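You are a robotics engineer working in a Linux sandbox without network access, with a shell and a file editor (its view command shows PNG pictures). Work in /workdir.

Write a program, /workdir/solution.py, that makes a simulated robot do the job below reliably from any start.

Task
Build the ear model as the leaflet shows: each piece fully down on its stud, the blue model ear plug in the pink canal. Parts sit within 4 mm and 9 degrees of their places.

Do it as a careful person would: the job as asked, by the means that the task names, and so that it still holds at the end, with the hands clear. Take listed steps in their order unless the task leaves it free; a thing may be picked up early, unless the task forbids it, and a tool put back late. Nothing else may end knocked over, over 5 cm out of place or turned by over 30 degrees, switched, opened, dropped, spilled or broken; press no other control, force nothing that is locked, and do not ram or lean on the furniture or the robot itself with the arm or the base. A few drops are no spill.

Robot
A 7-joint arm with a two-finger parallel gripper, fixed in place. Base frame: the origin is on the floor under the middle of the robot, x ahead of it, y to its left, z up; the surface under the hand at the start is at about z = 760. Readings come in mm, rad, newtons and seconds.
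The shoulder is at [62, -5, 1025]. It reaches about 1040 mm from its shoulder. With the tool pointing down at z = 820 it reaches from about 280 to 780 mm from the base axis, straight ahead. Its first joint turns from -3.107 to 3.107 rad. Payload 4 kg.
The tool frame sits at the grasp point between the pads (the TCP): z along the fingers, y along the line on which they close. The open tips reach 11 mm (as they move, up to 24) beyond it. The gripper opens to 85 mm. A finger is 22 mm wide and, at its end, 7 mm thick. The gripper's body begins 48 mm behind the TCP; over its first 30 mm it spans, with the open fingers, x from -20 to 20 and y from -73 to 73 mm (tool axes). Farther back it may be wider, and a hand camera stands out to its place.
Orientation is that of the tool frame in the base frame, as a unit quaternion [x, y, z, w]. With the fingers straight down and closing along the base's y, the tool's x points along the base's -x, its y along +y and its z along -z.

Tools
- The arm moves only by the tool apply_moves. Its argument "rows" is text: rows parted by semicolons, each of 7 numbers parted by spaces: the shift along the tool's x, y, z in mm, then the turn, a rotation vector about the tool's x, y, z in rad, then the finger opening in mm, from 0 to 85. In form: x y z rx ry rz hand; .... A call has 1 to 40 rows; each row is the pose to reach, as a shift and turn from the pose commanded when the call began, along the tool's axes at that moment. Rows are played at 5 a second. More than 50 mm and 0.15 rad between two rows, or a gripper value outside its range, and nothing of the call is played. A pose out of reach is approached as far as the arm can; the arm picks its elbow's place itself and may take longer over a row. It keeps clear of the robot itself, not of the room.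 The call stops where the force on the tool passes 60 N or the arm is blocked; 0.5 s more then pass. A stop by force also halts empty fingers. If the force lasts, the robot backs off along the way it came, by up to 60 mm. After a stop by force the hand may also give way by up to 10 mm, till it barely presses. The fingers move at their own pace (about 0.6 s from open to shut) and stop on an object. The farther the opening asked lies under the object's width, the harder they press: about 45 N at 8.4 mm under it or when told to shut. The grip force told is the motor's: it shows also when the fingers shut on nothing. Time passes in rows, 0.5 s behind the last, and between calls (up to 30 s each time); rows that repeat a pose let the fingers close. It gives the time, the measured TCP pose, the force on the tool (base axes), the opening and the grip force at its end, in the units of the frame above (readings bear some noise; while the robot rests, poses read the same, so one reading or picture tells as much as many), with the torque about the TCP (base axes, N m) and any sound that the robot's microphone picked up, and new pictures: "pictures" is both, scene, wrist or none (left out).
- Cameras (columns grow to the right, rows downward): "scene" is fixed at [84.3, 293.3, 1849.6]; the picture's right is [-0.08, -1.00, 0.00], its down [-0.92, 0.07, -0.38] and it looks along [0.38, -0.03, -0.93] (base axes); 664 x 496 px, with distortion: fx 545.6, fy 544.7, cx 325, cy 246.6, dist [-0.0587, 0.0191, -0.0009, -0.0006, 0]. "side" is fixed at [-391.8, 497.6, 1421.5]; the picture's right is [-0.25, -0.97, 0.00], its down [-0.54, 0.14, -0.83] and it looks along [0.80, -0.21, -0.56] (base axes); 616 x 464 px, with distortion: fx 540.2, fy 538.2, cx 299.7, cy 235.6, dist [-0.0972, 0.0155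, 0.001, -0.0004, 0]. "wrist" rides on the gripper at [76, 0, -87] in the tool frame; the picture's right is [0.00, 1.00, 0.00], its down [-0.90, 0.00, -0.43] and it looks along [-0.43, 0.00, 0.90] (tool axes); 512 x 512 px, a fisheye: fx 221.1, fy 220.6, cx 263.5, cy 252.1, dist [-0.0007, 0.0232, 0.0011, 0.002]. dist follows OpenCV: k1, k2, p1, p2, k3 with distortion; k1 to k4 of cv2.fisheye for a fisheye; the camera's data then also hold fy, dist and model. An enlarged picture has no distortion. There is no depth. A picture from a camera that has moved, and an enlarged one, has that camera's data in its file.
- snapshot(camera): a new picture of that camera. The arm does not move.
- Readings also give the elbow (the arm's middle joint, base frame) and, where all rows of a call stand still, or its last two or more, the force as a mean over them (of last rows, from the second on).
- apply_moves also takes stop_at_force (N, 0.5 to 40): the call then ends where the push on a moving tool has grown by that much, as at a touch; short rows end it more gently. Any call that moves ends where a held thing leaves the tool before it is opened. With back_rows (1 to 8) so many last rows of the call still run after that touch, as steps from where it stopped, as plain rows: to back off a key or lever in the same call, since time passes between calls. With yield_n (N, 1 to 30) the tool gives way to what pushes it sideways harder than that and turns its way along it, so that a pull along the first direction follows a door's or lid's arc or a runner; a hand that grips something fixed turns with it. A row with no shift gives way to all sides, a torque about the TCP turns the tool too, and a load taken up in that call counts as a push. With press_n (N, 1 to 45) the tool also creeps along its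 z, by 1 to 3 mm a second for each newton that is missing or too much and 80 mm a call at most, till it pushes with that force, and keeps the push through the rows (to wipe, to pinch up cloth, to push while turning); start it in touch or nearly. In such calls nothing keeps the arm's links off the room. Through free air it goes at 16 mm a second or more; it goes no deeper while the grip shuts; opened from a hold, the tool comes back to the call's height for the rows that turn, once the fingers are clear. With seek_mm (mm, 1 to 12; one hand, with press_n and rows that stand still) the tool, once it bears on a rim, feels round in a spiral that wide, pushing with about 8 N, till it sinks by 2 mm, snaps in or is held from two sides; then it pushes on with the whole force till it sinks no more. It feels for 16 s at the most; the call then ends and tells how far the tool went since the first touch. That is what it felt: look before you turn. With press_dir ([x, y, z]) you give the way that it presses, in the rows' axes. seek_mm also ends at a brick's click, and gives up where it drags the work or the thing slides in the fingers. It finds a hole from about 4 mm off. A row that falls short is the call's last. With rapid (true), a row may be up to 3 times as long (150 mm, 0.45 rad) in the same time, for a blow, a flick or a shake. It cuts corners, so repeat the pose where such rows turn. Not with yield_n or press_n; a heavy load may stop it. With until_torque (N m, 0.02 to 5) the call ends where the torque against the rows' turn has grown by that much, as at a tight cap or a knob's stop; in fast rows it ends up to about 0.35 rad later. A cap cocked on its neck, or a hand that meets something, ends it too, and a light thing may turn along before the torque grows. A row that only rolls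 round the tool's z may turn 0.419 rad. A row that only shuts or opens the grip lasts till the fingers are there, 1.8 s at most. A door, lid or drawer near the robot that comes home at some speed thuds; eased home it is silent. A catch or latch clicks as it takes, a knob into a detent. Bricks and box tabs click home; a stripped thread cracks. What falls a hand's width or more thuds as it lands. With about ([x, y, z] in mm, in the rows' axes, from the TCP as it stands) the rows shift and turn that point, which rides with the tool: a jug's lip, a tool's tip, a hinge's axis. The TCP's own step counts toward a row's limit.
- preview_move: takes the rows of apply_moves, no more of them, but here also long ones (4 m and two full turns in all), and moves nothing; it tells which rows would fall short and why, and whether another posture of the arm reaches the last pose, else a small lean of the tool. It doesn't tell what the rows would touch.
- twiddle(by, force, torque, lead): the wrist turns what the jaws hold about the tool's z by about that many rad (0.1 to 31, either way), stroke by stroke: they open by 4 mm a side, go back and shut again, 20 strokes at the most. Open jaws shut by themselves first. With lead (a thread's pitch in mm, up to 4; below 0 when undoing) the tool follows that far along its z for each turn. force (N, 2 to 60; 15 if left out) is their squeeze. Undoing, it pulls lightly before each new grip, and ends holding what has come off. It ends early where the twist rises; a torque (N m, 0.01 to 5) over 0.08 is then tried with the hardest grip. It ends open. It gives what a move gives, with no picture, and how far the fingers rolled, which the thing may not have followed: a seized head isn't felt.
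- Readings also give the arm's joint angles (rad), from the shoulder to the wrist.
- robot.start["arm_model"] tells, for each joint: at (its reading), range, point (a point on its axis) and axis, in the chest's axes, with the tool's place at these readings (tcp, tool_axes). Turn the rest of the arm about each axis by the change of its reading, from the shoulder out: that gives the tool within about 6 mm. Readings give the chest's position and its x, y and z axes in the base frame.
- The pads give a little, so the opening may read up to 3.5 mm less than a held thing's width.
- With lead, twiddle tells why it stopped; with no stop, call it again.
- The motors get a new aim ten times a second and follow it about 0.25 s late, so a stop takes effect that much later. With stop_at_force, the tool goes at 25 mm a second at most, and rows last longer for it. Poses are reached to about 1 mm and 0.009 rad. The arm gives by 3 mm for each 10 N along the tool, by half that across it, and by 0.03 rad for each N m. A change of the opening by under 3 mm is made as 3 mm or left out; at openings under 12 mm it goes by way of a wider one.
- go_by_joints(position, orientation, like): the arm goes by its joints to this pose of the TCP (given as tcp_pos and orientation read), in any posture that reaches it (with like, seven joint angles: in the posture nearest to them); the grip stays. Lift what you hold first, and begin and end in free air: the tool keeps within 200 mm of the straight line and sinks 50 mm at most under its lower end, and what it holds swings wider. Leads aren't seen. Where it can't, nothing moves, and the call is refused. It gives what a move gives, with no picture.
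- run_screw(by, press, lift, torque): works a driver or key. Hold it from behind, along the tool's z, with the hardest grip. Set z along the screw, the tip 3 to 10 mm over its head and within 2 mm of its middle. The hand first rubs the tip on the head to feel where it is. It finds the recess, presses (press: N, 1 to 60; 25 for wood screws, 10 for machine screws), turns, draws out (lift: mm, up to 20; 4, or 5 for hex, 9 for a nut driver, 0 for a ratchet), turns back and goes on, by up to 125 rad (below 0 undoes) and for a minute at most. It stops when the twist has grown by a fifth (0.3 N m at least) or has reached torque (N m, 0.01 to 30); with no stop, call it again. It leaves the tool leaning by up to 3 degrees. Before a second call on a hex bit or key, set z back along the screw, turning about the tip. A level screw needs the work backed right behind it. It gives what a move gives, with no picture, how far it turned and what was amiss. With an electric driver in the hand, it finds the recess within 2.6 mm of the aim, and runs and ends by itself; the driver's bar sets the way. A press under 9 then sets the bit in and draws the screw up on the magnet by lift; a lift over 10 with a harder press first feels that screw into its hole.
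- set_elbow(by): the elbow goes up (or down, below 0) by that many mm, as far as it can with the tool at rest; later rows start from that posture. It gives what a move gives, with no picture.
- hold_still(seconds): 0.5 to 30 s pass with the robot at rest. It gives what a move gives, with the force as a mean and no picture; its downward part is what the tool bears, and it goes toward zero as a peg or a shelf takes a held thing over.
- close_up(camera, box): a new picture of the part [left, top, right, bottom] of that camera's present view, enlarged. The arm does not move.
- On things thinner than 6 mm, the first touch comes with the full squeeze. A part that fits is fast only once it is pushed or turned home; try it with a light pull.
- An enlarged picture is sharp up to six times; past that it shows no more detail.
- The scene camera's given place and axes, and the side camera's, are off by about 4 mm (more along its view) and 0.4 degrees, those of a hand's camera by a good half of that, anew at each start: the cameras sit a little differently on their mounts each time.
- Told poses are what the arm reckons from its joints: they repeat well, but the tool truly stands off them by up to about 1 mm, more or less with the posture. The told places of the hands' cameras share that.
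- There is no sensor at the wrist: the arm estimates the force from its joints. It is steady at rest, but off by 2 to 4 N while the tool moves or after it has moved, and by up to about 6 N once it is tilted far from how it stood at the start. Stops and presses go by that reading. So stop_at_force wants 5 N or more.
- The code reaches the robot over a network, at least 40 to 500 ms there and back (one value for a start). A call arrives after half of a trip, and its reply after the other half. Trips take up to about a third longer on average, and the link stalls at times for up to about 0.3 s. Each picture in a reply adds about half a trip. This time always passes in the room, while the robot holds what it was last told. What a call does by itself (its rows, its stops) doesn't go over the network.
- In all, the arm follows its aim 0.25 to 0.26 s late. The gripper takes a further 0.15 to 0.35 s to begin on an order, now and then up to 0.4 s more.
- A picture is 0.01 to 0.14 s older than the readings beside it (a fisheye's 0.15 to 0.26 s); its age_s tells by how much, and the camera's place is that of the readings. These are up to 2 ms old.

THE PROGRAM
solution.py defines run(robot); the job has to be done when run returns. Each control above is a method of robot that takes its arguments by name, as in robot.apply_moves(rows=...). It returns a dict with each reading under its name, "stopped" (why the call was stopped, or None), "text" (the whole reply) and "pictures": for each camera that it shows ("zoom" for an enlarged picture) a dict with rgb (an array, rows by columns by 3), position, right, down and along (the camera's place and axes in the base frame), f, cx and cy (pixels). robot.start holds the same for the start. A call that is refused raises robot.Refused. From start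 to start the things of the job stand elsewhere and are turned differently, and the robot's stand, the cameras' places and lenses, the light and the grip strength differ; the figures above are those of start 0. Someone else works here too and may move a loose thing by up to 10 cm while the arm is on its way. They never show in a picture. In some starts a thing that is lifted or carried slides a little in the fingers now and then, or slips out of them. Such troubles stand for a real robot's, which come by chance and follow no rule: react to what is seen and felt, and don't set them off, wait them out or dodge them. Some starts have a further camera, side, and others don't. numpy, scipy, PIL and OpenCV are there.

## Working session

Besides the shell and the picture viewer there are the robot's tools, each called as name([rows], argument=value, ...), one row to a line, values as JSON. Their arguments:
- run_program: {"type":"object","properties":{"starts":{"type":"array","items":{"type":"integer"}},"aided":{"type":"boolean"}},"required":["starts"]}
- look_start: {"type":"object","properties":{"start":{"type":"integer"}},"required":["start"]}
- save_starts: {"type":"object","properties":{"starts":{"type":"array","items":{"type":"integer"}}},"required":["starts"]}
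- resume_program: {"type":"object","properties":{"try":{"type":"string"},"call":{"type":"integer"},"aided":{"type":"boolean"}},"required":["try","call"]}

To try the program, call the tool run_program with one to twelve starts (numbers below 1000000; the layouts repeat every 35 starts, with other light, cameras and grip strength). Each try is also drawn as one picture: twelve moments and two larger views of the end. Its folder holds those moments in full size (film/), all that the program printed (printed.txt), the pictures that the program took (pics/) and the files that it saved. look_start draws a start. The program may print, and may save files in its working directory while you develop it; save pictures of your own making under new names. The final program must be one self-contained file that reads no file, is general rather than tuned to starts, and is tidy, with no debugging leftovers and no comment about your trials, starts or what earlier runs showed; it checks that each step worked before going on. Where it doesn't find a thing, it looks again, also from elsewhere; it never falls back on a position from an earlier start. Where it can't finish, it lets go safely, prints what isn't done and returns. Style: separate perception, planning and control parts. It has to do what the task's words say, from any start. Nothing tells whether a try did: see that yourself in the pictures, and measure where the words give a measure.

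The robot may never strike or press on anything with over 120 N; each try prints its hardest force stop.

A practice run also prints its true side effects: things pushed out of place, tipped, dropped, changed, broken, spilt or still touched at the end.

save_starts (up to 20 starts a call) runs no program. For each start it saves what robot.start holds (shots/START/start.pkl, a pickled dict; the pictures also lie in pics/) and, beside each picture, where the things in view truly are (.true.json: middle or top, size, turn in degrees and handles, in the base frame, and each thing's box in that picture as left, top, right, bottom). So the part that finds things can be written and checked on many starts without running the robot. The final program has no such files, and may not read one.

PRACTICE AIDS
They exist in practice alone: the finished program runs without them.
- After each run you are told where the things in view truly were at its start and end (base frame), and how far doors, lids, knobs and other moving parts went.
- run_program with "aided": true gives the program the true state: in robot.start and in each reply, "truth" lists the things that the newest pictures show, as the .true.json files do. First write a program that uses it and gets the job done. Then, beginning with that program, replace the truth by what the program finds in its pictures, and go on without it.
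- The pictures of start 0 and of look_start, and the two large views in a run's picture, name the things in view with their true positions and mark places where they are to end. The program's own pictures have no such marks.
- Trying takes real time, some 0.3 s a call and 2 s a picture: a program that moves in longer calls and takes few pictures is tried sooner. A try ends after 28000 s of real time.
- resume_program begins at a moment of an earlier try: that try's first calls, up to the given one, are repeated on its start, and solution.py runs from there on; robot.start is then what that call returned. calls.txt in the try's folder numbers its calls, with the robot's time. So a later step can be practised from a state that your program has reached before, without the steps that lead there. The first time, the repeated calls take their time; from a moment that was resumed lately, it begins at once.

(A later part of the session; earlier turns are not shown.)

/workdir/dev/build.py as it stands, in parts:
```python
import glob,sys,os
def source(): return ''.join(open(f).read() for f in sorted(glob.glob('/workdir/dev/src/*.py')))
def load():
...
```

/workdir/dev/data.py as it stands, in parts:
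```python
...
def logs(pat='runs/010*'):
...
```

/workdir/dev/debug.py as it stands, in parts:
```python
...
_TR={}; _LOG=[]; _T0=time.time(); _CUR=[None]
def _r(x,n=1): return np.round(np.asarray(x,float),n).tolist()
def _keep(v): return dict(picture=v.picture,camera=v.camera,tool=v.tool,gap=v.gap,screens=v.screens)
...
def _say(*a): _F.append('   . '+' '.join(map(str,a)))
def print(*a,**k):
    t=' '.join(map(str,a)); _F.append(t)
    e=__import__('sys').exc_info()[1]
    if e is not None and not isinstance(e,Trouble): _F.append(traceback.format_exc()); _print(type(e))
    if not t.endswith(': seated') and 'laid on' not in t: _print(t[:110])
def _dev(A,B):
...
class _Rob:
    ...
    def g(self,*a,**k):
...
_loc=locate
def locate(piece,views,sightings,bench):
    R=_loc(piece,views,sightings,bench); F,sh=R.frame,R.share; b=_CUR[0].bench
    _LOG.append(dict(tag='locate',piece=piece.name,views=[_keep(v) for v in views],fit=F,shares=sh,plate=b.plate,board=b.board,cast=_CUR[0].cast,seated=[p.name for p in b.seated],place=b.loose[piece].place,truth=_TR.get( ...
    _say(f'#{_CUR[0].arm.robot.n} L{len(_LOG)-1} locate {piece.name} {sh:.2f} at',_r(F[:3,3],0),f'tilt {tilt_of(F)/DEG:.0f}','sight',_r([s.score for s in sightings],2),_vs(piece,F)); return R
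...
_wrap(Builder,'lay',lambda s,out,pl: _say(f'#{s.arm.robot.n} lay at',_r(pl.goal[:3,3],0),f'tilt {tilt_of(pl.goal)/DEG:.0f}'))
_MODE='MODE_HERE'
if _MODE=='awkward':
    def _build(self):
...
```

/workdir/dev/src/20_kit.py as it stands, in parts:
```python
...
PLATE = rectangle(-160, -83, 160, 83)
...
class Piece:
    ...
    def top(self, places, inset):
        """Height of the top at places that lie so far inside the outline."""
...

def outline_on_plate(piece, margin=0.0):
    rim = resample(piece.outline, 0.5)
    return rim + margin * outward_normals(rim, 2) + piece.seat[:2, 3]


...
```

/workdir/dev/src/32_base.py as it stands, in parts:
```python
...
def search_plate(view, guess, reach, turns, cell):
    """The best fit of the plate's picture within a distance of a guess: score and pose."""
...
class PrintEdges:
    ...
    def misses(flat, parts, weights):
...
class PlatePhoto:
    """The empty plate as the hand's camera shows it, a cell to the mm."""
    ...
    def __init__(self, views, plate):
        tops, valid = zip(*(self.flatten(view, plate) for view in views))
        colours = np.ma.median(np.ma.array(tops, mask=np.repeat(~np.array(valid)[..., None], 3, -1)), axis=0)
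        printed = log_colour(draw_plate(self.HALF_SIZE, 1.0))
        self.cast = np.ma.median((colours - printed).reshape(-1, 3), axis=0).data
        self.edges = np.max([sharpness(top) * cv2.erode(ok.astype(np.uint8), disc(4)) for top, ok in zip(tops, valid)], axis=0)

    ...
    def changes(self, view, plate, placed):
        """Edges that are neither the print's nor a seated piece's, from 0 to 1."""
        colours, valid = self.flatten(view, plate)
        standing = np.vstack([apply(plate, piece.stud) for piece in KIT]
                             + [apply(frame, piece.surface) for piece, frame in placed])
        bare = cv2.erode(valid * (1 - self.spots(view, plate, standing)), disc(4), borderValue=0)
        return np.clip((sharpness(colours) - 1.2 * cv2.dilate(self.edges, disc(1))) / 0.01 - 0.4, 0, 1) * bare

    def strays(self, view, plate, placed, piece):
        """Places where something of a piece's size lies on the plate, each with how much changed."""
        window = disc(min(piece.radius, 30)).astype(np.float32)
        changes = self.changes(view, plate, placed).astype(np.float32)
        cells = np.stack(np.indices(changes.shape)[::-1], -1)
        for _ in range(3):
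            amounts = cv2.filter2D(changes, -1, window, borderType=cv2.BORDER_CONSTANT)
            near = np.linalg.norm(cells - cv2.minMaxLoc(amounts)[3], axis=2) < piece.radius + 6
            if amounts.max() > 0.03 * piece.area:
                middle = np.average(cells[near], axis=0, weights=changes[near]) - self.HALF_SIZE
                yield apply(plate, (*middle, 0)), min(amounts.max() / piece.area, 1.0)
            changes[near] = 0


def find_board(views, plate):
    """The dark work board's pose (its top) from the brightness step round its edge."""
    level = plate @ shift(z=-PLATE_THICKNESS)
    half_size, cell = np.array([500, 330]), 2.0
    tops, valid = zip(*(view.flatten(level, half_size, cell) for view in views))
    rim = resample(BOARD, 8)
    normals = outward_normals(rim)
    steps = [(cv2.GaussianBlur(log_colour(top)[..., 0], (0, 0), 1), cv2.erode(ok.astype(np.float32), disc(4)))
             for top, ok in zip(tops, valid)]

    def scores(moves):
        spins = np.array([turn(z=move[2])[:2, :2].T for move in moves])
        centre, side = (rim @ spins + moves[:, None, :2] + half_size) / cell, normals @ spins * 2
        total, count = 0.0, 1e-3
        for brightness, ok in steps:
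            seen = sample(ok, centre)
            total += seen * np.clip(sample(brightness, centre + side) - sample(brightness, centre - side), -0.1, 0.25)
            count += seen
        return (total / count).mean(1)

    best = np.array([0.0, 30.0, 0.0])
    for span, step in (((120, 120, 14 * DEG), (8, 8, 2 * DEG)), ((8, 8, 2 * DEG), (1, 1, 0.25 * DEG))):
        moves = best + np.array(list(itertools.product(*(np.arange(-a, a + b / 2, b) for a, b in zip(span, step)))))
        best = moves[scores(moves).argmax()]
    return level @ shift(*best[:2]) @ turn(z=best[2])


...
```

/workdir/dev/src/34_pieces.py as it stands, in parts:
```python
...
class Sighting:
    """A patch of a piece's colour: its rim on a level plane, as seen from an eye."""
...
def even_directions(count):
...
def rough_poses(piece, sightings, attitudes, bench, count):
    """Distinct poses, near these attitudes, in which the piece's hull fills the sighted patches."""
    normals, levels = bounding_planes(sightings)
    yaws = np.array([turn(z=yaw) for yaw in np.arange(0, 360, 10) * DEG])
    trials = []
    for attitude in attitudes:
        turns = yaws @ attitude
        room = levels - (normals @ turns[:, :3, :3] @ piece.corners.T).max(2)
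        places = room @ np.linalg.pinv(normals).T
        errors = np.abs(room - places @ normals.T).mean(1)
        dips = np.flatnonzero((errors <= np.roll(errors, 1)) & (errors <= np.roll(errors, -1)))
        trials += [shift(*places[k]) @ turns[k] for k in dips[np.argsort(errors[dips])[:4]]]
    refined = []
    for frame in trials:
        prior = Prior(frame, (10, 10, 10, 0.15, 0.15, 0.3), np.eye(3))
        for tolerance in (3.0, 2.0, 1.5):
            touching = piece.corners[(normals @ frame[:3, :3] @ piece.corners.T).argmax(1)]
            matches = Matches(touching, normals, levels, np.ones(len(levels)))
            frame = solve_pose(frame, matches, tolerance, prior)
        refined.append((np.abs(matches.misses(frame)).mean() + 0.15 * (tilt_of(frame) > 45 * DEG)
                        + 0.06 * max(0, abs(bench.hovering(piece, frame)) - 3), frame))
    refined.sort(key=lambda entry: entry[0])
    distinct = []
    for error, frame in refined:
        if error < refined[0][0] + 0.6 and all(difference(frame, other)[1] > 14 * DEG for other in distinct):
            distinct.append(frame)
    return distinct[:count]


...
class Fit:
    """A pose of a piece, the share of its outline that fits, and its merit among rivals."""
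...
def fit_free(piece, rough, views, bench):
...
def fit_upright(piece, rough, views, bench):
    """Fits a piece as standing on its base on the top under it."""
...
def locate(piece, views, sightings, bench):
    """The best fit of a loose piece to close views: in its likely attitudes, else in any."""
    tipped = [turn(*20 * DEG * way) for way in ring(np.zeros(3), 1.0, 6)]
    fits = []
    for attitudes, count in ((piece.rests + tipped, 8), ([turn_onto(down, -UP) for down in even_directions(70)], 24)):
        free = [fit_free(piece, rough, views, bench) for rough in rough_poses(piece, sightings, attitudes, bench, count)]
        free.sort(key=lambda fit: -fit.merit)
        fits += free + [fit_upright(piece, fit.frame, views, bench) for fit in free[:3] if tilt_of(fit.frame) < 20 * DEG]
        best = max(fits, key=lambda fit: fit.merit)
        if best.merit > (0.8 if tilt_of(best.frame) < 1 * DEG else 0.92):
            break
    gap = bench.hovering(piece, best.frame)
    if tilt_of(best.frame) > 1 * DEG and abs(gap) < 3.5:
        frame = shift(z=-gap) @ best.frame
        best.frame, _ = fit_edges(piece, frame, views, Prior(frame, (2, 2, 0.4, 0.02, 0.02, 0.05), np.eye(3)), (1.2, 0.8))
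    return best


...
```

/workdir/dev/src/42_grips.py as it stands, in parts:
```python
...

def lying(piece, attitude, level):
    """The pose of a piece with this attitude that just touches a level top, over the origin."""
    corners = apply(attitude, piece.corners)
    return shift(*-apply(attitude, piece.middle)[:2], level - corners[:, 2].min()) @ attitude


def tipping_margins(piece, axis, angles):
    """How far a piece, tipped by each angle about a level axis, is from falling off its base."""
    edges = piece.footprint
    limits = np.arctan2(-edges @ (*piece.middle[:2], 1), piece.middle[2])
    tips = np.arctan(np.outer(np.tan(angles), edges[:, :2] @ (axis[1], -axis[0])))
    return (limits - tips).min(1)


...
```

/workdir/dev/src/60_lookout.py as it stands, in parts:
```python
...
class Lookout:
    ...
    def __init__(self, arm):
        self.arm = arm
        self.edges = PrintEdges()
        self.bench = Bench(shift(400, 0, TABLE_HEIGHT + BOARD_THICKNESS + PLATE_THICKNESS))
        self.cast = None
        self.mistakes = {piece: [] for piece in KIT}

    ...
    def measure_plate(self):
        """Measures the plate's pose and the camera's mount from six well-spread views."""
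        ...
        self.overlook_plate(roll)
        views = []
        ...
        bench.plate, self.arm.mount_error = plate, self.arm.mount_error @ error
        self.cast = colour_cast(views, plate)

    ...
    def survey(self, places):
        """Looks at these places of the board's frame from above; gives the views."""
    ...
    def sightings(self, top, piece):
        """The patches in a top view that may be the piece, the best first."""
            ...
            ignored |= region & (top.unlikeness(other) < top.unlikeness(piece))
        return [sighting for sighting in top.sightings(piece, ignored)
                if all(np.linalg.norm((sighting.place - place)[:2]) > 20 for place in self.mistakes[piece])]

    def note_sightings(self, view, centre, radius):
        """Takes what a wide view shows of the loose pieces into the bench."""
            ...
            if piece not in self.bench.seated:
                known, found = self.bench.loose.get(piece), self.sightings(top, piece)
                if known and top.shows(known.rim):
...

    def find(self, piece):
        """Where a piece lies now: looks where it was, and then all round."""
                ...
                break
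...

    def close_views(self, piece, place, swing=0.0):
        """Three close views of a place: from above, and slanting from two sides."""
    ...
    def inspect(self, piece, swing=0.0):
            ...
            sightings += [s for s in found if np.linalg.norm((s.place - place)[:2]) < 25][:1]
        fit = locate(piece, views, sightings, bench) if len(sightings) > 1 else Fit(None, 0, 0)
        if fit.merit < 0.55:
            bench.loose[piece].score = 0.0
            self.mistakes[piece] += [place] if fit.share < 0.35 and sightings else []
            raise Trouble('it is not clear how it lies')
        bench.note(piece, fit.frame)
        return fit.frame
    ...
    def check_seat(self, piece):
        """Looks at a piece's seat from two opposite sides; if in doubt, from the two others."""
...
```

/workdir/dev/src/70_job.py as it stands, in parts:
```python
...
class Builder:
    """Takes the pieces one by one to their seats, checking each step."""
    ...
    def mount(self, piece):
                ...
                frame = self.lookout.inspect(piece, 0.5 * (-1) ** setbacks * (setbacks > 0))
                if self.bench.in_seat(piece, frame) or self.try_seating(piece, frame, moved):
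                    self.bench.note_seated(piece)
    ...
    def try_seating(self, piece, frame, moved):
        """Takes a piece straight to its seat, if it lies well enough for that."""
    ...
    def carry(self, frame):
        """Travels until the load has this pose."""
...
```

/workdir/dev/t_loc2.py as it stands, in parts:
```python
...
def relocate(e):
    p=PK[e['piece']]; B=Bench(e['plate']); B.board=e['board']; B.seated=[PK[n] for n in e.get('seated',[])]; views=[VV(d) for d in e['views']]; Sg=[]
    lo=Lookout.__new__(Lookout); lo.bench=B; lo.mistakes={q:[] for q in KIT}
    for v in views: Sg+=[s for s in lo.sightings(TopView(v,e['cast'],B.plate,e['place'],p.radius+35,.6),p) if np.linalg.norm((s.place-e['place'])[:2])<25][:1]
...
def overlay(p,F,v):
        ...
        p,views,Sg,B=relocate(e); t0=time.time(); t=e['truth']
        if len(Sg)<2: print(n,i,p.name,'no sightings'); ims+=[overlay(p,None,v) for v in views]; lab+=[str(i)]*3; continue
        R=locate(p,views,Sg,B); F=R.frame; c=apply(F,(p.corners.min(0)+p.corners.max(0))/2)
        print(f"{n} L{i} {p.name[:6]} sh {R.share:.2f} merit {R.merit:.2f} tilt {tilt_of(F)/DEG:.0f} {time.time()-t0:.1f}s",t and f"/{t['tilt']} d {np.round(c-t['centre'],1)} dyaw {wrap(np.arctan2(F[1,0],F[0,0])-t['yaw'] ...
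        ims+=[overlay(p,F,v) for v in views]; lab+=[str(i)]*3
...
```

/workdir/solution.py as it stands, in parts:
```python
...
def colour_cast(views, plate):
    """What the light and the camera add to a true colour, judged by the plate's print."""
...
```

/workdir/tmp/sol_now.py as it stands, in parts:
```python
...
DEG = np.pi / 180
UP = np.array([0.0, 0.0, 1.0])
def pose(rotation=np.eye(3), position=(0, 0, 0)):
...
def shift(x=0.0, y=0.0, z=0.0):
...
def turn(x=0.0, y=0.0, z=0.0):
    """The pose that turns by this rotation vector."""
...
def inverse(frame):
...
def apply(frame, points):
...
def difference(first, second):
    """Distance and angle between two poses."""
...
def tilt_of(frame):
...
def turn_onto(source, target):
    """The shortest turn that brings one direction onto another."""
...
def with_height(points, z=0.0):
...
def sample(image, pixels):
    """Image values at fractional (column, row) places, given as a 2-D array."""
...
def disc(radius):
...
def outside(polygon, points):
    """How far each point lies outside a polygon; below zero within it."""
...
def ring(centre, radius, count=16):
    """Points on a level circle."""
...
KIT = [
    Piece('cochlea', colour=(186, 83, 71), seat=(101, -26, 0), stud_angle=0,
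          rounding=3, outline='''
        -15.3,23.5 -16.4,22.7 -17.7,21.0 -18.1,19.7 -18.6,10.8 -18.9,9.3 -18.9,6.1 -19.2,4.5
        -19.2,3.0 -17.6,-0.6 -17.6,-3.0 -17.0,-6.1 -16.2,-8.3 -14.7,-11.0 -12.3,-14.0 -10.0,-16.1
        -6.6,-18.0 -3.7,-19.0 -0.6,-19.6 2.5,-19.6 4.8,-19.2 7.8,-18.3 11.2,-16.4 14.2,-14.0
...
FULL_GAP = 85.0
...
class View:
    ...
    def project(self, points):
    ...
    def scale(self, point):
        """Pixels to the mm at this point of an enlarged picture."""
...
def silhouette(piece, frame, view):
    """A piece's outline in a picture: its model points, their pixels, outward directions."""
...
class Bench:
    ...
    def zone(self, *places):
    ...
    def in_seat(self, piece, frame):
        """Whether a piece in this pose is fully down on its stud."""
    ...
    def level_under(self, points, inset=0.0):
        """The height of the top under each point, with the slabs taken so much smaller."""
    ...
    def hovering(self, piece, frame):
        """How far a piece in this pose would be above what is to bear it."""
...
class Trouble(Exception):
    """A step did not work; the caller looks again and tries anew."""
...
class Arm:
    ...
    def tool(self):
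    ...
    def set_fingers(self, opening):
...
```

View /workdir/tmp/a.png

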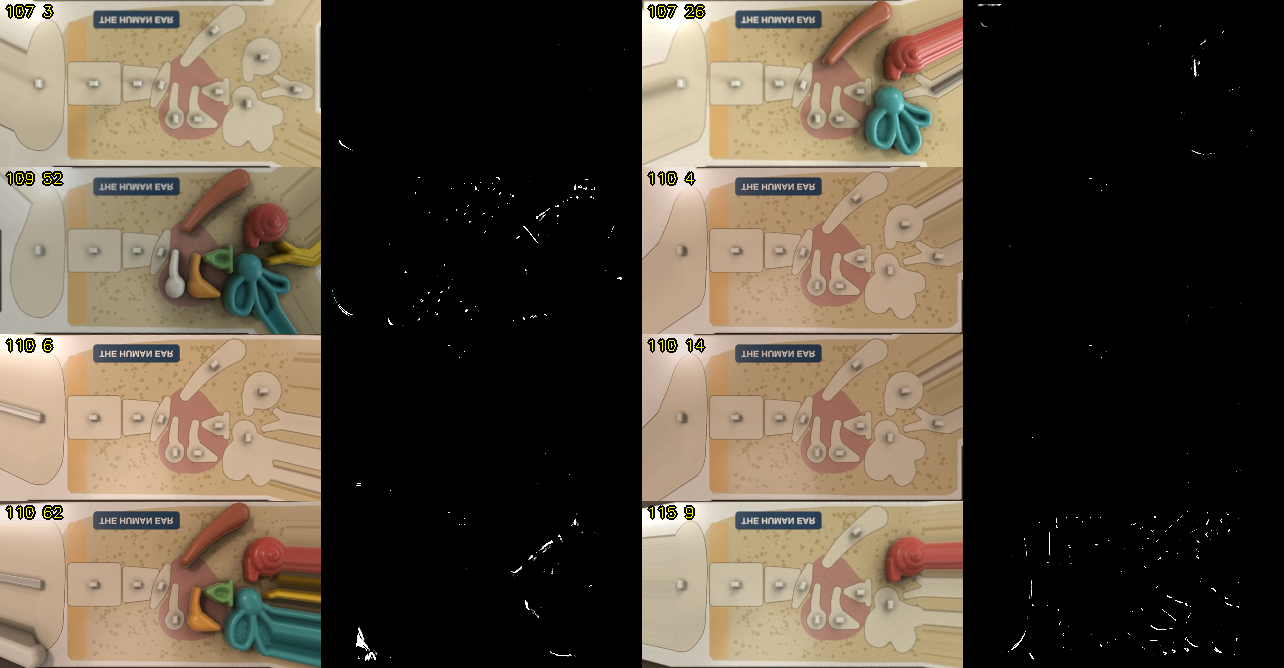

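```bash
cd /workdir && python - <<'EOF'
def sub(path, old, new):
    s=open(path).read(); assert s.count(old)==1,(path,old,s.count(old)); open(path,'w').write(s.replace(old,new))
Bs='dev/src/32_base.py'
s=open(Bs).read(); a=s.index('    def strays'); b=s.index('def find_board')
s=s[:a]+'''    def strays(self, views, plate, placed, piece):
        """Places on the plate with new edges of a piece's extent, each with how many there are."""
        window = disc(min(piece.radius, 30)).astype(np.float32)
        changes = np.mean([self.changes(view, plate, placed) for view in views], axis=0, dtype=np.float32)
        cells = np.stack(np.indices(changes.shape)[::-1], -1)
        for _ in range(4):
            amounts = cv2.filter2D(changes, -1, window, borderType=cv2.BORDER_CONSTANT)
            near = np.linalg.norm(cells - cv2.minMaxLoc(amounts)[3], axis=2) < piece.radius + 8
            if amounts.max() > 2:
                middle = np.average(cells[near], axis=0, weights=changes[near]) - self.HALF_SIZE
                yield apply(plate, (*middle, 0)), amounts.max() / piece.length
            changes[near] = 0


'''+s[b:]
s=s.replace("1.2 * cv2.dilate(self.edges","1.5 * cv2.dilate(self.edges")
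open(Bs,'w').write(s)

P='dev/src/34_pieces.py'
sub(P,'''    refined.sort(key=lambda entry: entry[0])
    distinct = []
    for error, frame in refined:
        if error < refined[0][0] + 0.6 and all(difference(frame, other)[1] > 14 * DEG for other in distinct):
            distinct.append(frame)
    return distinct[:count]
''','''    return best_distinct(refined, 0.6, count)


def best_distinct(rated, slack, count):
    """From errors with their poses: the best poses that are unlike each other."""
    rated = sorted(rated, key=lambda entry: entry[0])
    distinct = []
    for error, frame in rated:
        if len(distinct) < count and error < rated[0][0] + slack and all(
                difference(frame, other)[1] > 14 * DEG for other in distinct):
            distinct.append(frame)
    return distinct


def edge_ways(view, scale):
    """For each pixel, cosine and sine of twice the angle across its edge; short where that is faint."""
    colours = cv2.GaussianBlur(view.colour * np.float32((1, 2, 2)), (0, 0), 0.25 * scale)
    down, right = np.gradient(colours * np.float32(scale), axis=(0, 1))
    ways = np.stack([(right ** 2 - down ** 2).sum(-1), (2 * right * down).sum(-1)], -1)
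    return cv2.GaussianBlur(ways / ((right ** 2 + down ** 2).sum(-1)[..., None] + 0.002), (0, 0), 0.7 * scale)


def edge_poses(piece, views, place, attitudes, bench, count):
    """Distinct poses near a place whose outlines meet the most edges, whatever the colours."""
    level, span = bench.level_under(place), np.arange(-21, 21.1, 1.5)
    steps = with_height(np.stack(np.meshgrid(span, span), -1).reshape(-1, 2))
    rises = np.array([0, 3, 6, 10, 14, 18])
    centre = np.array([*place[:2], level + 8])
    ways = [edge_ways(view, view.scale(centre)) for view in views]
    moves = [view.project(centre + steps) - view.project(centre) for view in views]
    # In any one view, a rise looks like a level step away from the eye.
    slants = [(centre - view.camera[:3, 3])[:2] / (view.camera[2, 3] - centre[2]) for view in views]
    cells = [(steps[:, :2] + rises[:, None, None] * slant - span[0]) / (span[1] - span[0]) for slant in slants]
    rated = []
    for attitude, yaw in itertools.product(attitudes, np.arange(0, 360, 10) * DEG):
        frame = shift(*place[:2]) @ turn(z=yaw) @ lying(piece, attitude, level)
        scores = -0.003 * rises[:, None]
        for view, way, move, cell in zip(views, ways, moves, cells):
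            _, pixels, (x, y) = (lambda found: (*found[:2], found[2].T))(silhouette(piece, frame, view))
            some = slice(None, None, max(1, len(pixels) // 60))
            met = (sample(way, pixels[some] + move[:, None]) * np.column_stack([x * x - y * y, 2 * x * y])[some]).sum(2)
            scores = scores + sample(met.mean(1).reshape(len(span), -1), cell) / len(views)
        rise, step = np.unravel_index(scores.argmax(), scores.shape)
        rated.append((-scores.max(), shift(*steps[step, :2], rises[rise]) @ frame))
    return best_distinct(rated, 0.15, count)
''')
sub(P,'''            _, pixels, (x, y) = (lambda found: (*found[:2], found[2].T))(silhouette(piece, frame, view))
            some = slice(None, None, max(1, len(pixels) // 60))
            met = (sample(way, pixels[some] + move[:, None]) * np.column_stack([x * x - y * y, 2 * x * y])[some]).sum(2)
''','''            _, pixels, directions = silhouette(piece, frame, view)
            some = slice(None, None, max(1, len(pixels) // 60))
            x, y = directions[some].T
            met = (sample(way, pixels[some] + move[:, None]) * np.column_stack([x * x - y * y, 2 * x * y])).sum(2)
''')
s=open(P).read(); a=s.index('def locate'); b=s.index("    gap = bench.hovering(piece, best.frame)")
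s=s[:a]+'''def candidate_poses(piece, views, place, sightings, bench):
    """Batches of rough poses: from the coloured patches, likely attitudes first; then from edges."""
    likely = piece.rests + [turn(*20 * DEG * way) for way in ring(np.zeros(3), 1.0, 6)]
    if len(sightings) > 1:
        yield rough_poses(piece, sightings, likely, bench, 8)
        yield rough_poses(piece, sightings, [turn_onto(down, -UP) for down in even_directions(70)], bench, 24)
    if sightings or outside(PLATE, [apply(inverse(bench.plate), place)])[0] < piece.radius:
        yield edge_poses(piece, views, place, likely, bench, 16)


def locate(piece, views, place, sightings, bench):
    """The best fit of a loose piece to close views of a place."""
    best = Fit(np.eye(4), 0, 0)
    for batch in candidate_poses(piece, views, place, sightings, bench):
        free = sorted((fit_free(piece, rough, views, bench) for rough in batch), key=lambda fit: -fit.merit)
        upright = [fit_upright(piece, fit.frame, views, bench) for fit in free[:3] if tilt_of(fit.frame) < 20 * DEG]
        best = max([best, *free, *upright], key=lambda fit: fit.merit)
        if best.merit > (0.8 if tilt_of(best.frame) < 1 * DEG else 0.92):
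            break
'''+s[b:]
open(P,'w').write(s)
# lying() is needed by perception too
G='dev/src/42_grips.py'
s=open(G).read(); a=s.index('def lying'); b=s.index('def tipping_margins'); fn=s[a:b]; open(G,'w').write(s[:a]+s[b:])
sub('dev/src/20_kit.py','def outline_on_plate',fn+'def outline_on_plate')

L='dev/src/60_lookout.py'
sub(L,"        self.cast = None\n        self.mistakes = {piece: [] for piece in KIT}","        self.photo = None\n        self.misses = {piece: [] for piece in KIT}")
sub(L,"self.cast = colour_cast(views, plate)","self.photo = PlatePhoto(views, plate)")
s=open(L).read().replace("self.cast","self.photo.cast"); open(L,'w').write(s)
sub(L,'''        return [sighting for sighting in top.sightings(piece, ignored)
                if all(np.linalg.norm((sighting.place - place)[:2]) > 20 for place in self.mistakes[piece])]
''','''        return top.sightings(piece, ignored)

    def discounted(self, piece, sightings):
        """The sightings, the best first; one counts less for each time its place was looked at in vain."""
        for sighting in sightings:
            sighting.score *= 0.3 ** sum(np.linalg.norm((sighting.place - miss)[:2]) < 20 for miss in self.misses[piece])
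        return sorted(sightings, key=lambda sighting: -sighting.score)
''')
sub(L,"known, found = self.bench.loose.get(piece), self.sightings(top, piece)","known, found = self.bench.loose.get(piece), self.discounted(piece, self.sightings(top, piece))")
s=open(L).read(); a=s.index('    def find(self'); b=s.index('    def close_views')
s=s[:a]+'''    def search_plate(self, piece):
        """Looks for a piece on the plate, where its colour may not tell it from the print."""
        bench = self.bench
        views = [self.view(apply(bench.plate, (along, 0, 0)), 105, apply(pose(bench.plate[:3, :3]), (0, aside, 230)), 10, bench.zone())
                 for along, aside in ((-80, 40), (-80, -40), (80, -40), (80, 40))]
        for view in views:
            self.note_sightings(view, bench.plate[:3, 3], 200)
        found = self.discounted(piece, [Sighting(ring(place, piece.radius), place, None, amount / (amount + 1))
                                        for place, amount in self.photo.strays(views, bench.plate, bench.placed, piece)])
        if found and found[0].score > self.certainty(piece):
            bench.loose[piece] = found[0]

    def certainty(self, piece):
        return self.bench.loose[piece].score if piece in self.bench.loose else 0.0

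    def find(self, piece):
        """Where a piece lies now: looks where it was, then on the plate, then all round."""
        bench = self.bench
        if piece in bench.loose:
            place = bench.loose[piece].place
            self.note_sightings(self.view(place, 110, 300 * UP, 60, bench.zone()), place, 220)
        if self.certainty(piece) < 0.5:
            self.search_plate(piece)
        for place in self.NEAR_PLACES + self.FAR_PLACES:
            if self.certainty(piece) > 0.3:
                break
            self.survey([place])
        if piece not in bench.loose:
            raise Trouble('it was not found')
        return bench.loose[piece].place

'''+s[b:]
s=s.replace("search_plate(self","comb_plate(self").replace("self.search_plate","self.comb_plate")
open(L,'w').write(s)
sub(L,'''        fit = locate(piece, views, sightings, bench) if len(sightings) > 1 else Fit(None, 0, 0)
        if fit.merit < 0.55:
            bench.loose[piece].score = 0.0
            self.mistakes[piece] += [place] if fit.share < 0.35 and sightings else []
            raise Trouble('it is not clear how it lies')
''','''        fit = locate(piece, views, place, sightings, bench)
        if fit.merit < 0.55:
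            bench.loose[piece].score = 0.0
            self.misses[piece].append(place)
            raise Trouble('it is not clear how it lies')
        self.misses[piece].clear()
''')
sub('dev/src/70_job.py',"if self.bench.in_seat(piece, frame) or self.try_seating(piece, frame, moved):","there = self.bench.in_seat(piece, frame) and self.lookout.check_seat(piece)\n                if there or self.try_seating(piece, frame, moved):")
D='dev/debug.py'
sub(D,"def locate(piece,views,sightings,bench):\n    R=_loc(piece,views,sightings,bench);","def locate(piece,views,place,sightings,bench):\n    R=_loc(piece,views,place,sightings,bench);")
sub(D,"cast=_CUR[0].cast","cast=_CUR[0].photo.cast")
sub(D,"place=b.loose[piece].place","place=place")
sub(D,"_MODE='MODE_HERE'\n","""_st=PlatePhoto.strays
def _strays(self,views,plate,placed,piece):
    out=list(_st(self,views,plate,placed,piece)); t=_TR.get(piece.name)
    _LOG.append(dict(tag='strays',piece=piece.name,views=[_keep(v) for v in views],plate=plate,seated=[p.name for p,_ in placed],truth=t))
    _say(f'L{len(_LOG)-1} strays',[(_r(p[:2],0),_r(a,2)) for p,a in out],t and (t['centre'],t['tilt'])); return out
PlatePhoto.strays=_strays
_MODE='MODE_HERE'
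if _MODE.startswith('drop'):
    # development only: let chosen pieces fall over the plate on their way to the seat
    _seat=Builder.seat; _LEFT={}; _RNG=[None]
    def _dropseat(self,piece,plan):
        if _RNG[0] is None: _RNG[0]=np.random.default_rng(int(abs(self.bench.plate[0,3])*1000))
        n=_LEFT.setdefault(piece.name,{'hammer':3,'narrow':3,'wide':1,'outer':1,'eardrum':1,'model':1}.get(piece.name.split()[0],0) if _MODE=='drop' else 1)
        if not n: return _seat(self,piece,plan)
        _LEFT[piece.name]-=1; g=_RNG[0]
        self.carry(shift(z=50)@self.bench.plate@shift(g.uniform(-150,110),g.uniform(-55,80))@pose((inverse(self.bench.plate)@self.arm.tool@self.arm.load.held)[:3,:3]))
        _say('DROP',piece.name,_r(self.arm.tool[:3,3],0))
        self.arm.set_fingers(FULL_GAP)
        raise Trouble('dropped for the test')
    Builder.seat=_dropseat
""")
s=open(D).read().replace("if not t.endswith(': seated') and 'laid on' not in t:","if t.startswith(('stopped','not seated','the ear','getting')):"); open(D,'w').write(s)
s=open('dev/t_loc2.py').read().replace("lo.mistakes={q:[] for q in KIT}","pass").replace("        if len(Sg)<2: print(n,i,p.name,'no sightings'); ims+=[overlay(p,None,v) for v in views]; lab+=[str(i)]*3; continue\n","").replace("locate(p,views,Sg,B)","locate(p,views,e['place'],Sg,B)").replace("sh {R.share","sg {len(Sg)} sh {R.share"); open('dev/t_loc2.py','w').write(s)
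EOF
MODE=drop python dev/build.py dev/debug.py; cat > tmp/t.py <<'EOF'
import sys; sys.path.insert(0,'/workdir/dev')
from t_loc2 import *
for n,L in logs('runs/016_start103'):
    for i,e in enumerate(L):
        if e['tag']!='locate': continue
        p,views,Sg,B=relocate(e); t0=time.time()
        likely = p.rests + [turn(*20 * DEG * way) for way in ring(np.zeros(3), 1.0, 6)]
        R=edge_poses(p,views,e['place']+(6,-7,0),likely,B,16)
        print(p.name[:8],f'{time.time()-t0:.1f}s',[f'{a:.1f}/{b/DEG:.0f}' for a,b in (difference(r,e['fit']) for r in R[:4])],flush=True)
EOF
OMP_NUM_THREADS=1 python tmp/t.py
```

```text
2573 lines
cochlea 7.4s ['5.1/14', '2.0/6', '2.8/19', '1.6/26']
cochlea 7.4s ['0.3/0']
balance  11.0s ['0.8/0']
throat t 8.4s ['1.2/4', '8.4/20', '13.5/90', '13.8/90']
nerve 7.1s ['1.2/4', '9.6/20', '6.4/20', '4.8/20']
stirrup  5.3s ['0.6/7']
stirrup  5.3s ['1.3/8', '4.1/128', '15.0/173', '3.1/120']
stirrup  5.4s ['0.4/1', '4.3/119']
anvil bo 6.5s ['0.6/2']
hammer b 6.0s ['0.6/4']
eardrum 4.9s ['0.7/4', '1.3/176']
narrow c 6.9s ['0.6/1', '18.5/180']
wide can 9.2s ['17.6/180', '17.6/180', '0.5/5', '0.6/175']
outer ea 6.7s ['1.1/4', '14.4/20', '6.8/176', '16.5/21']
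model ea 5.9s ['0.8/3', '17.0/179', '7.6/20']
```

run_program(starts=[118,119,120,121], aided=true)

```text
start 118: the program ran to its end; ended at 2541 s after 1259 calls; force stops 0; side effects: ear bone is still touched; picture: runs/018_start118/film.png
truly, at the start (base frame, mm): ear model base middle [396.0, 226.0, 778.0], turned -45.0 degrees; outer ear middle [316.0, 505.0, 779.0], turned 46.0 degrees; wide canal piece middle [249.0, 394.0, 777.0], turned 68.0 degrees; narrow canal piece middle [502.0, 42.0, 777.0], turned -71.0 degrees; eardrum middle [397.0, 389.0, 776.0], turned -131.0 degrees; hammer bone middle [168.0, 382.0, 777.0], turned 68.0 degrees; anvil bone middle [621.0, 18.0, 777.0], turned -75.0 degrees; stirrup bone middle [454.0, 339.0, 776.0], turned 110.0 degrees; balance organ middle [642.0, 154.0, 778.0], turned -44.0 degrees; cochlea middle [613.0, -97.0, 772.0], turned -89.0 degrees; nerve middle [130.0, 475.0, 769.0], turned 68.0 degrees; throat tube middle [739.0, 114.0, 777.0], turned -22.0 degrees; model ear plug middle [221.0, 649.0, 769.0], turned 21.0 degrees; walnut work board middle [424.0, 255.0, 764.0], turned -45.0 degrees
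truly, at the end (base frame, mm): ear model base middle [395.0, 226.0, 778.0], turned -45.0 degrees; outer ear middle [316.0, 505.0, 779.0], turned 46.0 degrees; wide canal piece middle [249.0, 394.0, 777.0], turned 68.0 degrees; narrow canal piece middle [42.0, 110.0, 149.0], turned -153.0 degrees; eardrum middle [396.0, 227.0, 790.0], turned -45.0 degrees; hammer bone middle [421.0, 231.0, 791.0], turned -46.0 degrees; anvil bone middle [441.0, 213.0, 791.0], turned -46.0 degrees; stirrup bone middle [440.0, 192.0, 790.0], turned -47.0 degrees; balance organ middle [486.0, 185.0, 792.0], turned -45.0 degrees; cochlea middle [450.0, 137.0, 794.0], turned -45.0 degrees; nerve middle [487.0, 138.0, 791.0], turned -45.0 degrees; throat tube middle [398.0, 155.0, 791.0], turned -41.0 degrees; model ear plug middle [221.0, 649.0, 769.0], turned 21.0 degrees; walnut work board middle [424.0, 255.0, 764.0], turned -45.0 degrees; ear model leaflet middle [613.0, 576.0, 893.0], turned -43.0 degrees
truly, parts that move: right mouse button slides from 0 (shut) to 1 (open) mm: -0 at the start, -0 to -0 on the way, -0 at the end; mouse wheel turns from 0 (shut) to 360 (open) degrees: -0 at the start, -0 to -0 on the way, -0 at the end; left mouse button slides from 0 (shut) to 1 (open) mm: -0 at the start, -0 to -0 on the way, -0 at the end; camera swivel arm turns from -90 (shut) to 90 (open) degrees: -0 at the start, -0 to -0 on the way, -0 at the end
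stopped: the narrow canal piece could not be seated
not seated: narrow canal piece, wide canal piece, outer ear, model ear plug

start 119: the program ran to its end; ended at 1797 s after 1078 calls; force stops 0; side effects: none; picture: runs/018_start119/film.png
truly, at the start (base frame, mm): ear model base middle [390.0, -120.0, 778.0], turned -90.0 degrees; outer ear middle [556.0, 103.0, 779.0], turned 89.0 degrees; wide canal piece middle [381.0, 106.0, 777.0], turned -72.0 degrees; narrow canal piece middle [304.0, -328.0, 777.0], turned 5.0 degrees; eardrum middle [523.0, -182.0, 776.0], turned -144.0 degrees; hammer bone middle [407.0, 211.0, 777.0], turned 133.0 degrees; anvil bone middle [534.0, -492.0, 769.0], turned -2.0 degrees; stirrup bone middle [572.0, -124.0, 776.0], turned 0.0 degrees; balance organ middle [526.0, -313.0, 778.0], turned -72.0 degrees; cochlea middle [344.0, -408.0, 780.0], turned 177.0 degrees; nerve middle [397.0, 263.0, 769.0], turned 176.0 degrees; throat tube middle [364.0, -543.0, 769.0], turned 155.0 degrees; model ear plug middle [538.0, 277.0, 769.0], turned -114.0 degrees; walnut work board middle [430.0, -120.0, 764.0], turned -90.0 degrees; table tripod middle [601.0, -678.0, 942.0], turned -90.0 degrees
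truly, at the end (base frame, mm): ear model base middle [390.0, -120.0, 778.0], turned -90.0 degrees; outer ear middle [556.0, 103.0, 779.0], turned 89.0 degrees; wide canal piece middle [381.0, 106.0, 777.0], turned -72.0 degrees; narrow canal piece middle [304.0, -328.0, 777.0], turned 5.0 degrees; eardrum middle [523.0, -182.0, 776.0], turned -144.0 degrees; hammer bone middle [400.0, -221.0, 803.0], turned 142.0 degrees; anvil bone middle [413.0, -162.0, 791.0], turned -91.0 degrees; stirrup bone middle [398.0, -175.0, 790.0], turned -90.0 degrees; balance organ middle [426.0, -213.0, 792.0], turned -91.0 degrees; cochlea middle [366.0, -221.0, 794.0], turned -89.0 degrees; nerve middle [394.0, -247.0, 791.0], turned -92.0 degrees; throat tube middle [343.0, -173.0, 791.0], turned -91.0 degrees; model ear plug middle [538.0, 277.0, 769.0], turned -114.0 degrees; walnut work board middle [430.0, -120.0, 764.0], turned -90.0 degrees; ear model leaflet middle [745.0, 25.0, 893.0], turned -87.0 degrees
truly, parts that move: right mouse button slides from 0 (shut) to 1 (open) mm: -0 at the start, -0 to -0 on the way, -0 at the end; ear plug case lid turns from 0 (shut) to 170 (open) degrees: 26 at the start, 26 to 26 on the way, 26 at the end; left mouse button slides from 0 (shut) to 1 (open) mm: -0 at the start, -0 to -0 on the way, -0 at the end
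stopped: the hammer bone could not be seated
not seated: hammer bone, eardrum, narrow canal piece, wide canal piece, outer ear, model ear plug

start 120: the program ran to its end; ended at 1821 s after 947 calls; force stops 0; side effects: none; picture: runs/018_start120/film.png
truly, at the start (base frame, mm): ear model base middle [390.0, -70.0, 778.0], turned -90.0 degrees; outer ear middle [569.0, 151.0, 779.0], turned -130.0 degrees; wide canal piece middle [368.0, 148.0, 777.0], turned 0.0 degrees; narrow canal piece middle [606.0, -377.0, 769.0], turned -131.0 degrees; eardrum middle [517.0, -55.0, 776.0], turned 157.0 degrees; hammer bone middle [306.0, 233.0, 777.0], turned -7.0 degrees; anvil bone middle [306.0, -475.0, 769.0], turned -103.0 degrees; stirrup bone middle [546.0, -221.0, 776.0], turned 92.0 degrees; balance organ middle [371.0, -336.0, 778.0], turned 130.0 degrees; cochlea middle [502.0, -334.0, 780.0], turned -168.0 degrees; nerve middle [380.0, 310.0, 769.0], turned -130.0 degrees; throat tube middle [485.0, -473.0, 769.0], turned 145.0 degrees; model ear plug middle [509.0, 303.0, 769.0], turned -167.0 degrees; walnut work board middle [430.0, -70.0, 764.0], turned -90.0 degrees; table tripod middle [601.0, -628.0, 942.0], turned -90.0 degrees; camera swivel arm middle [606.0, -635.0, 1143.0], turned to -0.0 degrees (shut -90.0, open 90.0)
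truly, at the end (base frame, mm): ear model base middle [388.0, -71.0, 778.0], turned -89.0 degrees; outer ear middle [569.0, 151.0, 779.0], turned -130.0 degrees; wide canal piece middle [368.0, 148.0, 777.0], turned 0.0 degrees; narrow canal piece middle [606.0, -377.0, 769.0], turned -131.0 degrees; eardrum middle [517.0, -55.0, 776.0], turned 157.0 degrees; hammer bone middle [409.0, -129.0, 799.0], turned -138.0 degrees; anvil bone middle [523.0, 10.0, 777.0], turned -119.0 degrees; stirrup bone middle [397.0, -126.0, 790.0], turned -89.0 degrees; balance organ middle [425.0, -163.0, 792.0], turned -89.0 degrees; cochlea middle [366.0, -173.0, 794.0], turned -90.0 degrees; nerve middle [393.0, -197.0, 791.0], turned -90.0 degrees; throat tube middle [342.0, -124.0, 791.0], turned -89.0 degrees; model ear plug middle [509.0, 303.0, 769.0], turned -167.0 degrees; walnut work board middle [430.0, -70.0, 764.0], turned -90.0 degrees; ear model leaflet middle [813.0, -59.0, 893.0], turned -86.0 degrees
truly, parts that move: camera swivel arm turns from -90 (shut) to 90 (open) degrees: -0 at the start, -0 to -0 on the way, -0 at the end; right mouse button slides from 0 (shut) to 1 (open) mm: -0 at the start, -0 to -0 on the way, -0 at the end; left mouse button slides from 0 (shut) to 1 (open) mm: -0 at the start, -0 to -0 on the way, -0 at the end; camera head turns from -45 (shut) to 45 (open) degrees: -0 at the start, -0 to -0 on the way, -0 at the end; ear plug case lid turns from 0 (shut) to 170 (open) degrees: 26 at the start, 26 to 26 on the way, 26 at the end
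stopped: the hammer bone could not be seated
not seated: hammer bone, eardrum, narrow canal piece, wide canal piece, outer ear, model ear plug

start 121: the program ran to its end; ended at 3439 s after 2105 calls; force stops 0; side effects: ear plug on the floor; picture: runs/018_start121/film.png
truly, at the start (base frame, mm): ear model base middle [467.0, 226.0, 778.0], turned -45.0 degrees; outer ear middle [377.0, 448.0, 779.0], turned -39.0 degrees; wide canal piece middle [286.0, 383.0, 777.0], turned 116.0 degrees; narrow canal piece middle [833.0, 37.0, 769.0], turned 98.0 degrees; eardrum middle [587.0, 296.0, 776.0], turned 32.0 degrees; hammer bone middle [337.0, 542.0, 777.0], turned 68.0 degrees; anvil bone middle [574.0, -30.0, 777.0], turned -97.0 degrees; stirrup bone middle [459.0, 440.0, 776.0], turned 53.0 degrees; balance organ middle [642.0, 103.0, 778.0], turned 136.0 degrees; cochlea middle [771.0, -21.0, 772.0], turned -145.0 degrees; nerve middle [196.0, 544.0, 769.0], turned -163.0 degrees; throat tube middle [673.0, 11.0, 777.0], turned -179.0 degrees; model ear plug middle [348.0, 622.0, 769.0], turned 173.0 degrees
truly, at the end (base frame, mm): ear model base middle [467.0, 226.0, 778.0], turned -45.0 degrees; outer ear middle [381.0, 315.0, 793.0], turned -45.0 degrees; wide canal piece middle [420.0, 273.0, 791.0], turned 135.0 degrees; narrow canal piece middle [453.0, 240.0, 791.0], turned -45.0 degrees; eardrum middle [468.0, 228.0, 790.0], turned -49.0 degrees; hammer bone middle [492.0, 231.0, 791.0], turned -45.0 degrees; anvil bone middle [512.0, 213.0, 791.0], turned -45.0 degrees; stirrup bone middle [511.0, 193.0, 790.0], turned -45.0 degrees; balance organ middle [557.0, 185.0, 792.0], turned -46.0 degrees; cochlea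 middle [521.0, 138.0, 794.0], turned -45.0 degrees; nerve middle [558.0, 139.0, 791.0], turned -45.0 degrees; throat tube middle [470.0, 155.0, 791.0], turned -46.0 degrees; model ear plug middle [332.0, 305.0, 9.0], turned -92.0 degrees; walnut work board middle [495.0, 255.0, 764.0], turned -45.0 degrees
truly, parts that move: right mouse button slides from 0 (shut) to 1 (open) mm: -0 at the start, -0 to -0 on the way, -0 at the end; mouse wheel turns from 0 (shut) to 360 (open) degrees: -0 at the start, -0 to -0 on the way, -0 at the end; left mouse button slides from 0 (shut) to 1 (open) mm: -0 at the start, -0 to -0 on the way, -0 at the end; ear plug case lid turns from 0 (shut) to 170 (open) degrees: 26 at the start, 26 to 26 on the way, 26 at the end
stopped: the model ear plug could not be seated
not seated: model ear plug
```

```bash
cd /workdir; for s in 118 119 120 121; do echo "=== $s"; awk '/DROP/{f=1} f' runs/018_start$s/dbg.txt | grep -E "DROP|strays|locate|STOP|take|^[a-z]" | grep -v "dropped for" | sed -E 's/^   \. //; s/sight \[[^]]*\]//; s/ (bone|piece)//; s/ t=[0-9]+//; s/\.0([],])/\1/g' | cut -c1-125 | awk '{k=substr($0,index($0," ")+1,12)} NR<=22' ; done
```

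```text
=== 118
DROP hammer [444, 122, 858]
#321 L42 locate hammer 0.95 at [384, 60, 779] tilt 175  | truth d[-0.3, -0.6, 1.1] tilt 175/175 dyaw 0.1
#329 take w 17.9 gap 17.6 open 34 lean 32 cost 16.0 goal tilt 92
hammer: laid on the board for a better grip
#344 L44 locate hammer 0.74 at [588, 43, 779] tilt 94  | truth d[-0.4, 0.6, 0.8] tilt 94/92 dyaw -6.8
#357 take w 45.8 gap 85.2 open 62 lean 47 cost 13.6 goal tilt 16
hammer: the fingers did not close on it as planned
#371 L47 locate hammer 0.78 at [583, 44, 778] tilt 89  | truth d[0.2, -0, 0.6] tilt 89/92 dyaw 16.9
#378 take w 45.5 gap 44.8 open 61 lean 41 cost 11.9 goal tilt 16
hammer: laid on the board for a better grip
#395 L49 locate hammer 0.93 at [588, 62, 768] tilt 0  | truth d[-0.4, -0.2, 0.5] tilt 0/0 dyaw -0.2
#401 take w 45.8 gap 45.6 open 62 lean 0 cost 3.3 goal tilt 0
DROP hammer [362, 297, 858]
L52 strays [([320, 298], 4.76), ([490, 145], 0.65), ([442, 199], 0.47), ([446, 84], 0.47)] ([322, 299, 791], 0)
#425 L53 locate hammer 0.56 at [334, 297, 782] tilt 0  | truth d[0.4, 0.3, 0.5] tilt 0/0 dyaw 0.1
#435 take w 45.8 gap 45.6 open 62 lean 0 cost 3.3 goal tilt 0
DROP hammer [354, 220, 857]
#453 L56 locate hammer 0.80 at [367, 216, 782] tilt 0  | truth d[0.1, -0.5, 0.1] tilt 0/0 dyaw -0.4
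#462 take w 45.8 gap 44.8 open 62 lean 0 cost 3.8 goal tilt 0
hammer: seated
#491 L62 locate eardrum 0.96 at [397, 389, 768] tilt 0  | truth d[0.3, 0.1, 0.8] tilt 0/0 dyaw -0.4
#500 take w 47.5 gap 47.2 open 63 lean 0 cost 2.2 goal tilt 0
=== 119
DROP hammer [440, 12, 858]
L40 strays [([325, -270], 2.11), ([459, 24], 1.02), ([361, -177], 0.68), ([324, -79], 0.53)] ([459, 33, 791], 0)
#333 L41 locate hammer 0.25 at [331, -266, 787] tilt 22  | truth d[-114.6, -298.9, 2.7] tilt 22/0 dyaw -50.1
hammer: it is not clear how it lies
L43 strays [([326, -270], 2.35), ([458, 24], 1.07), ([360, -179], 0.59), ([324, -81], 0.42)] ([459, 33, 791], 0)
#355 L44 locate hammer 0.50 at [449, 26, 782] tilt 0  | truth d[-0.4, 0.3, -0.1] tilt 0/0 dyaw -0.2
#363 take w 45.8 gap 45.5 open 62 lean 0 cost 3.5 goal tilt 0
DROP hammer [456, 10, 856]
L47 strays [([326, -270], 2.67), ([454, 19], 0.99), ([361, -179], 0.5), ([365, 3], 0.5)] ([465, 20, 791], 0)
#387 L48 locate hammer 0.25 at [325, -267, 781] tilt 0  | truth d[-128.2, -290.3, -0.6] tilt 0/0 dyaw -41.6
hammer: it is not clear how it lies
L50 strays [([325, -270], 2.63), ([455, 19], 1.02), ([362, -179], 0.74), ([433, -166], 0.5)] ([465, 20, 791], 0)
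#409 L51 locate hammer 0.67 at [454, 15, 782] tilt 0  | truth d[-0.8, 0.2, -0.1] tilt 0/0 dyaw 0.0
#418 take w 45.8 gap 45.5 open 62 lean 0 cost 3.5 goal tilt 0
DROP hammer [384, -222, 859]
L54 strays [([328, -264], 2.24), ([362, -174], 0.7), ([420, -247], 0.41), ([463, 35], 0.26)] ([400, -221, 803], 58)
#444 L55 locate hammer 0.26 at [325, -266, 782] tilt 0  | truth d[-63.2, -48.1, -12.3] tilt 0/58 dyaw -63.3
hammer: it is not clear how it lies
L57 strays [([327, -266], 2.12), ([361, -176], 0.63), ([417, -249], 0.36), ([464, 36], 0.25)] ([400, -221, 803], 58)
#466 L58 locate hammer 0.41 at [344, -163, 782] tilt 0  | truth d[-46.2, 63.8, -11.9] tilt 0/58 dyaw -17.7
hammer: it is not clear how it lies
L60 strays [([327, -265], 2.08), ([362, -174], 0.67), ([420, -248], 0.34), ([464, 36], 0.25)] ([400, -221, 803], 58)
=== 120
DROP hammer [413, 43, 858]
L50 strays [([416, 53], 6.53), ([321, -55], 1.91), ([330, -199], 0.99), ([331, 4], 0.54)] ([416, 54, 791], 0)
#396 L51 locate hammer 0.50 at [419, 65, 782] tilt 0  | truth d[-0.5, 0, 0.1] tilt 0/0 dyaw -0.1
#407 take w 45.8 gap 45.4 open 62 lean 0 cost 3.3 goal tilt 0
DROP hammer [378, 21, 858]
L54 strays [([382, 24], 2.82), ([322, -55], 1.88), ([330, -199], 0.98), ([465, 62], 0.57)] ([381, 24, 791], 0)
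#431 L55 locate hammer 0.54 at [385, 36, 782] tilt 0  | truth d[-0, 0.5, 0.6] tilt 0/0 dyaw 0.2
#439 take w 45.8 gap 44.8 open 62 lean 0 cost 4.0 goal tilt 0
DROP hammer [378, -161, 864]
L58 strays [([322, -56], 2.05), ([331, -198], 1.05), ([462, 65], 0.74), ([335, 4], 0.57)] ([405, -127, 800], 84)
#463 L59 locate hammer 0.44 at [335, -56, 788] tilt 84  | truth d[-80.4, 60.6, -14.8] tilt 84/84 dyaw 77.1
hammer: it is not clear how it lies
L61 strays [([321, -56], 2.22), ([464, 65], 1.11), ([331, -198], 1.0), ([343, 4], 0.61)] ([405, -127, 800], 84)
#485 L62 locate hammer 0.32 at [472, 71, 792] tilt 92  | truth d[58.3, 186.6, -11.6] tilt 92/84 dyaw 47.0
hammer: it is not clear how it lies
L64 strays [([322, -56], 2.1), ([330, -198], 1.0), ([462, 66], 0.8), ([335, 5], 0.58)] ([405, -127, 800], 84)
#505 L65 locate hammer 0.26 at [326, -215, 782] tilt 0  | truth d[-67.4, -90.8, -8.6] tilt 0/84 dyaw -135.1
hammer: it is not clear how it lies
L67 strays [([322, -56], 2.08), ([331, -198], 1.01), ([460, 66], 0.63), ([333, 4], 0.56)] ([405, -127, 800], 84)
#527 L68 locate hammer 0.37 at [336, 22, 791] tilt 85  | truth d[-59, 138.7, -12.4] tilt 85/84 dyaw 156.3
hammer: it is not clear how it lies
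L70 strays [([322, -55], 1.98), ([330, -199], 1.05), ([424, -114], 0.62), ([465, 61], 0.62)] ([405, -127, 800], 84)
=== 121
DROP hammer [420, 300, 857]
#438 L57 locate hammer 0.67 at [428, 304, 782] tilt 0  | truth d[0.2, 0, -0] tilt 0/0 dyaw 0.3
#447 take w 45.8 gap 45.5 open 62 lean 0 cost 3.4 goal tilt 0
DROP hammer [581, 225, 857]
L60 strays [([523, 79], 1.77), ([332, 310], 1.41), ([569, 223], 1.12), ([399, 376], 0.35)] ([585, 222, 791], 0)
#473 L61 locate hammer 0.19 at [525, 67, 782] tilt 0  | truth d[-50.3, -148.3, 0.4] tilt 0/0 dyaw 52.8
hammer: it is not clear how it lies
L63 strays [([525, 78], 2.5), ([571, 222], 0.57), ([379, 226], 0.36), ([341, 321], 0.23)] ([585, 222, 791], 0)
#495 L64 locate hammer 0.79 at [574, 227, 782] tilt 0  | truth d[0.3, 0.6, -0.2] tilt 0/0 dyaw -0.5
#504 take w 45.8 gap 44.8 open 62 lean 0 cost 4.3 goal tilt 0
DROP hammer [528, 256, 864]
L67 strays [([535, 245], 1.81), ([523, 79], 1.73), ([333, 311], 1.23), ([400, 377], 0.43)] ([528, 249, 791], 0)
#528 L68 locate hammer 0.83 at [516, 250, 781] tilt 0  | truth d[-0.5, 0.2, -0.5] tilt 0/0 dyaw 0.2
#537 take w 45.8 gap 45.2 open 62 lean 0 cost 3.5 goal tilt 0
hammer: seated
#565 L74 locate eardrum 0.98 at [587, 295, 769] tilt 0  | truth d[-0.4, -1, 1.1] tilt 0/0 dyaw -0.4
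#572 take w 47.5 gap 47.2 open 63 lean 0 cost 2.1 goal tilt 0
DROP eardrum [538, 182, 858]
#586 L77 locate eardrum 0.92 at [562, 164, 797] tilt 58  | truth d[0.2, 0.1, 0.6] tilt 58/60 dyaw 2.4
#597 take w 46.2 gap 45.5 open 62 lean 29 cost 10.3 goal tilt 16
eardrum: laid on the board for a better grip
#612 L79 locate eardrum 0.96 at [591, 30, 768] tilt 0  | truth d[0.4, -0.2, 0.3] tilt 0/0 dyaw -0.3
```

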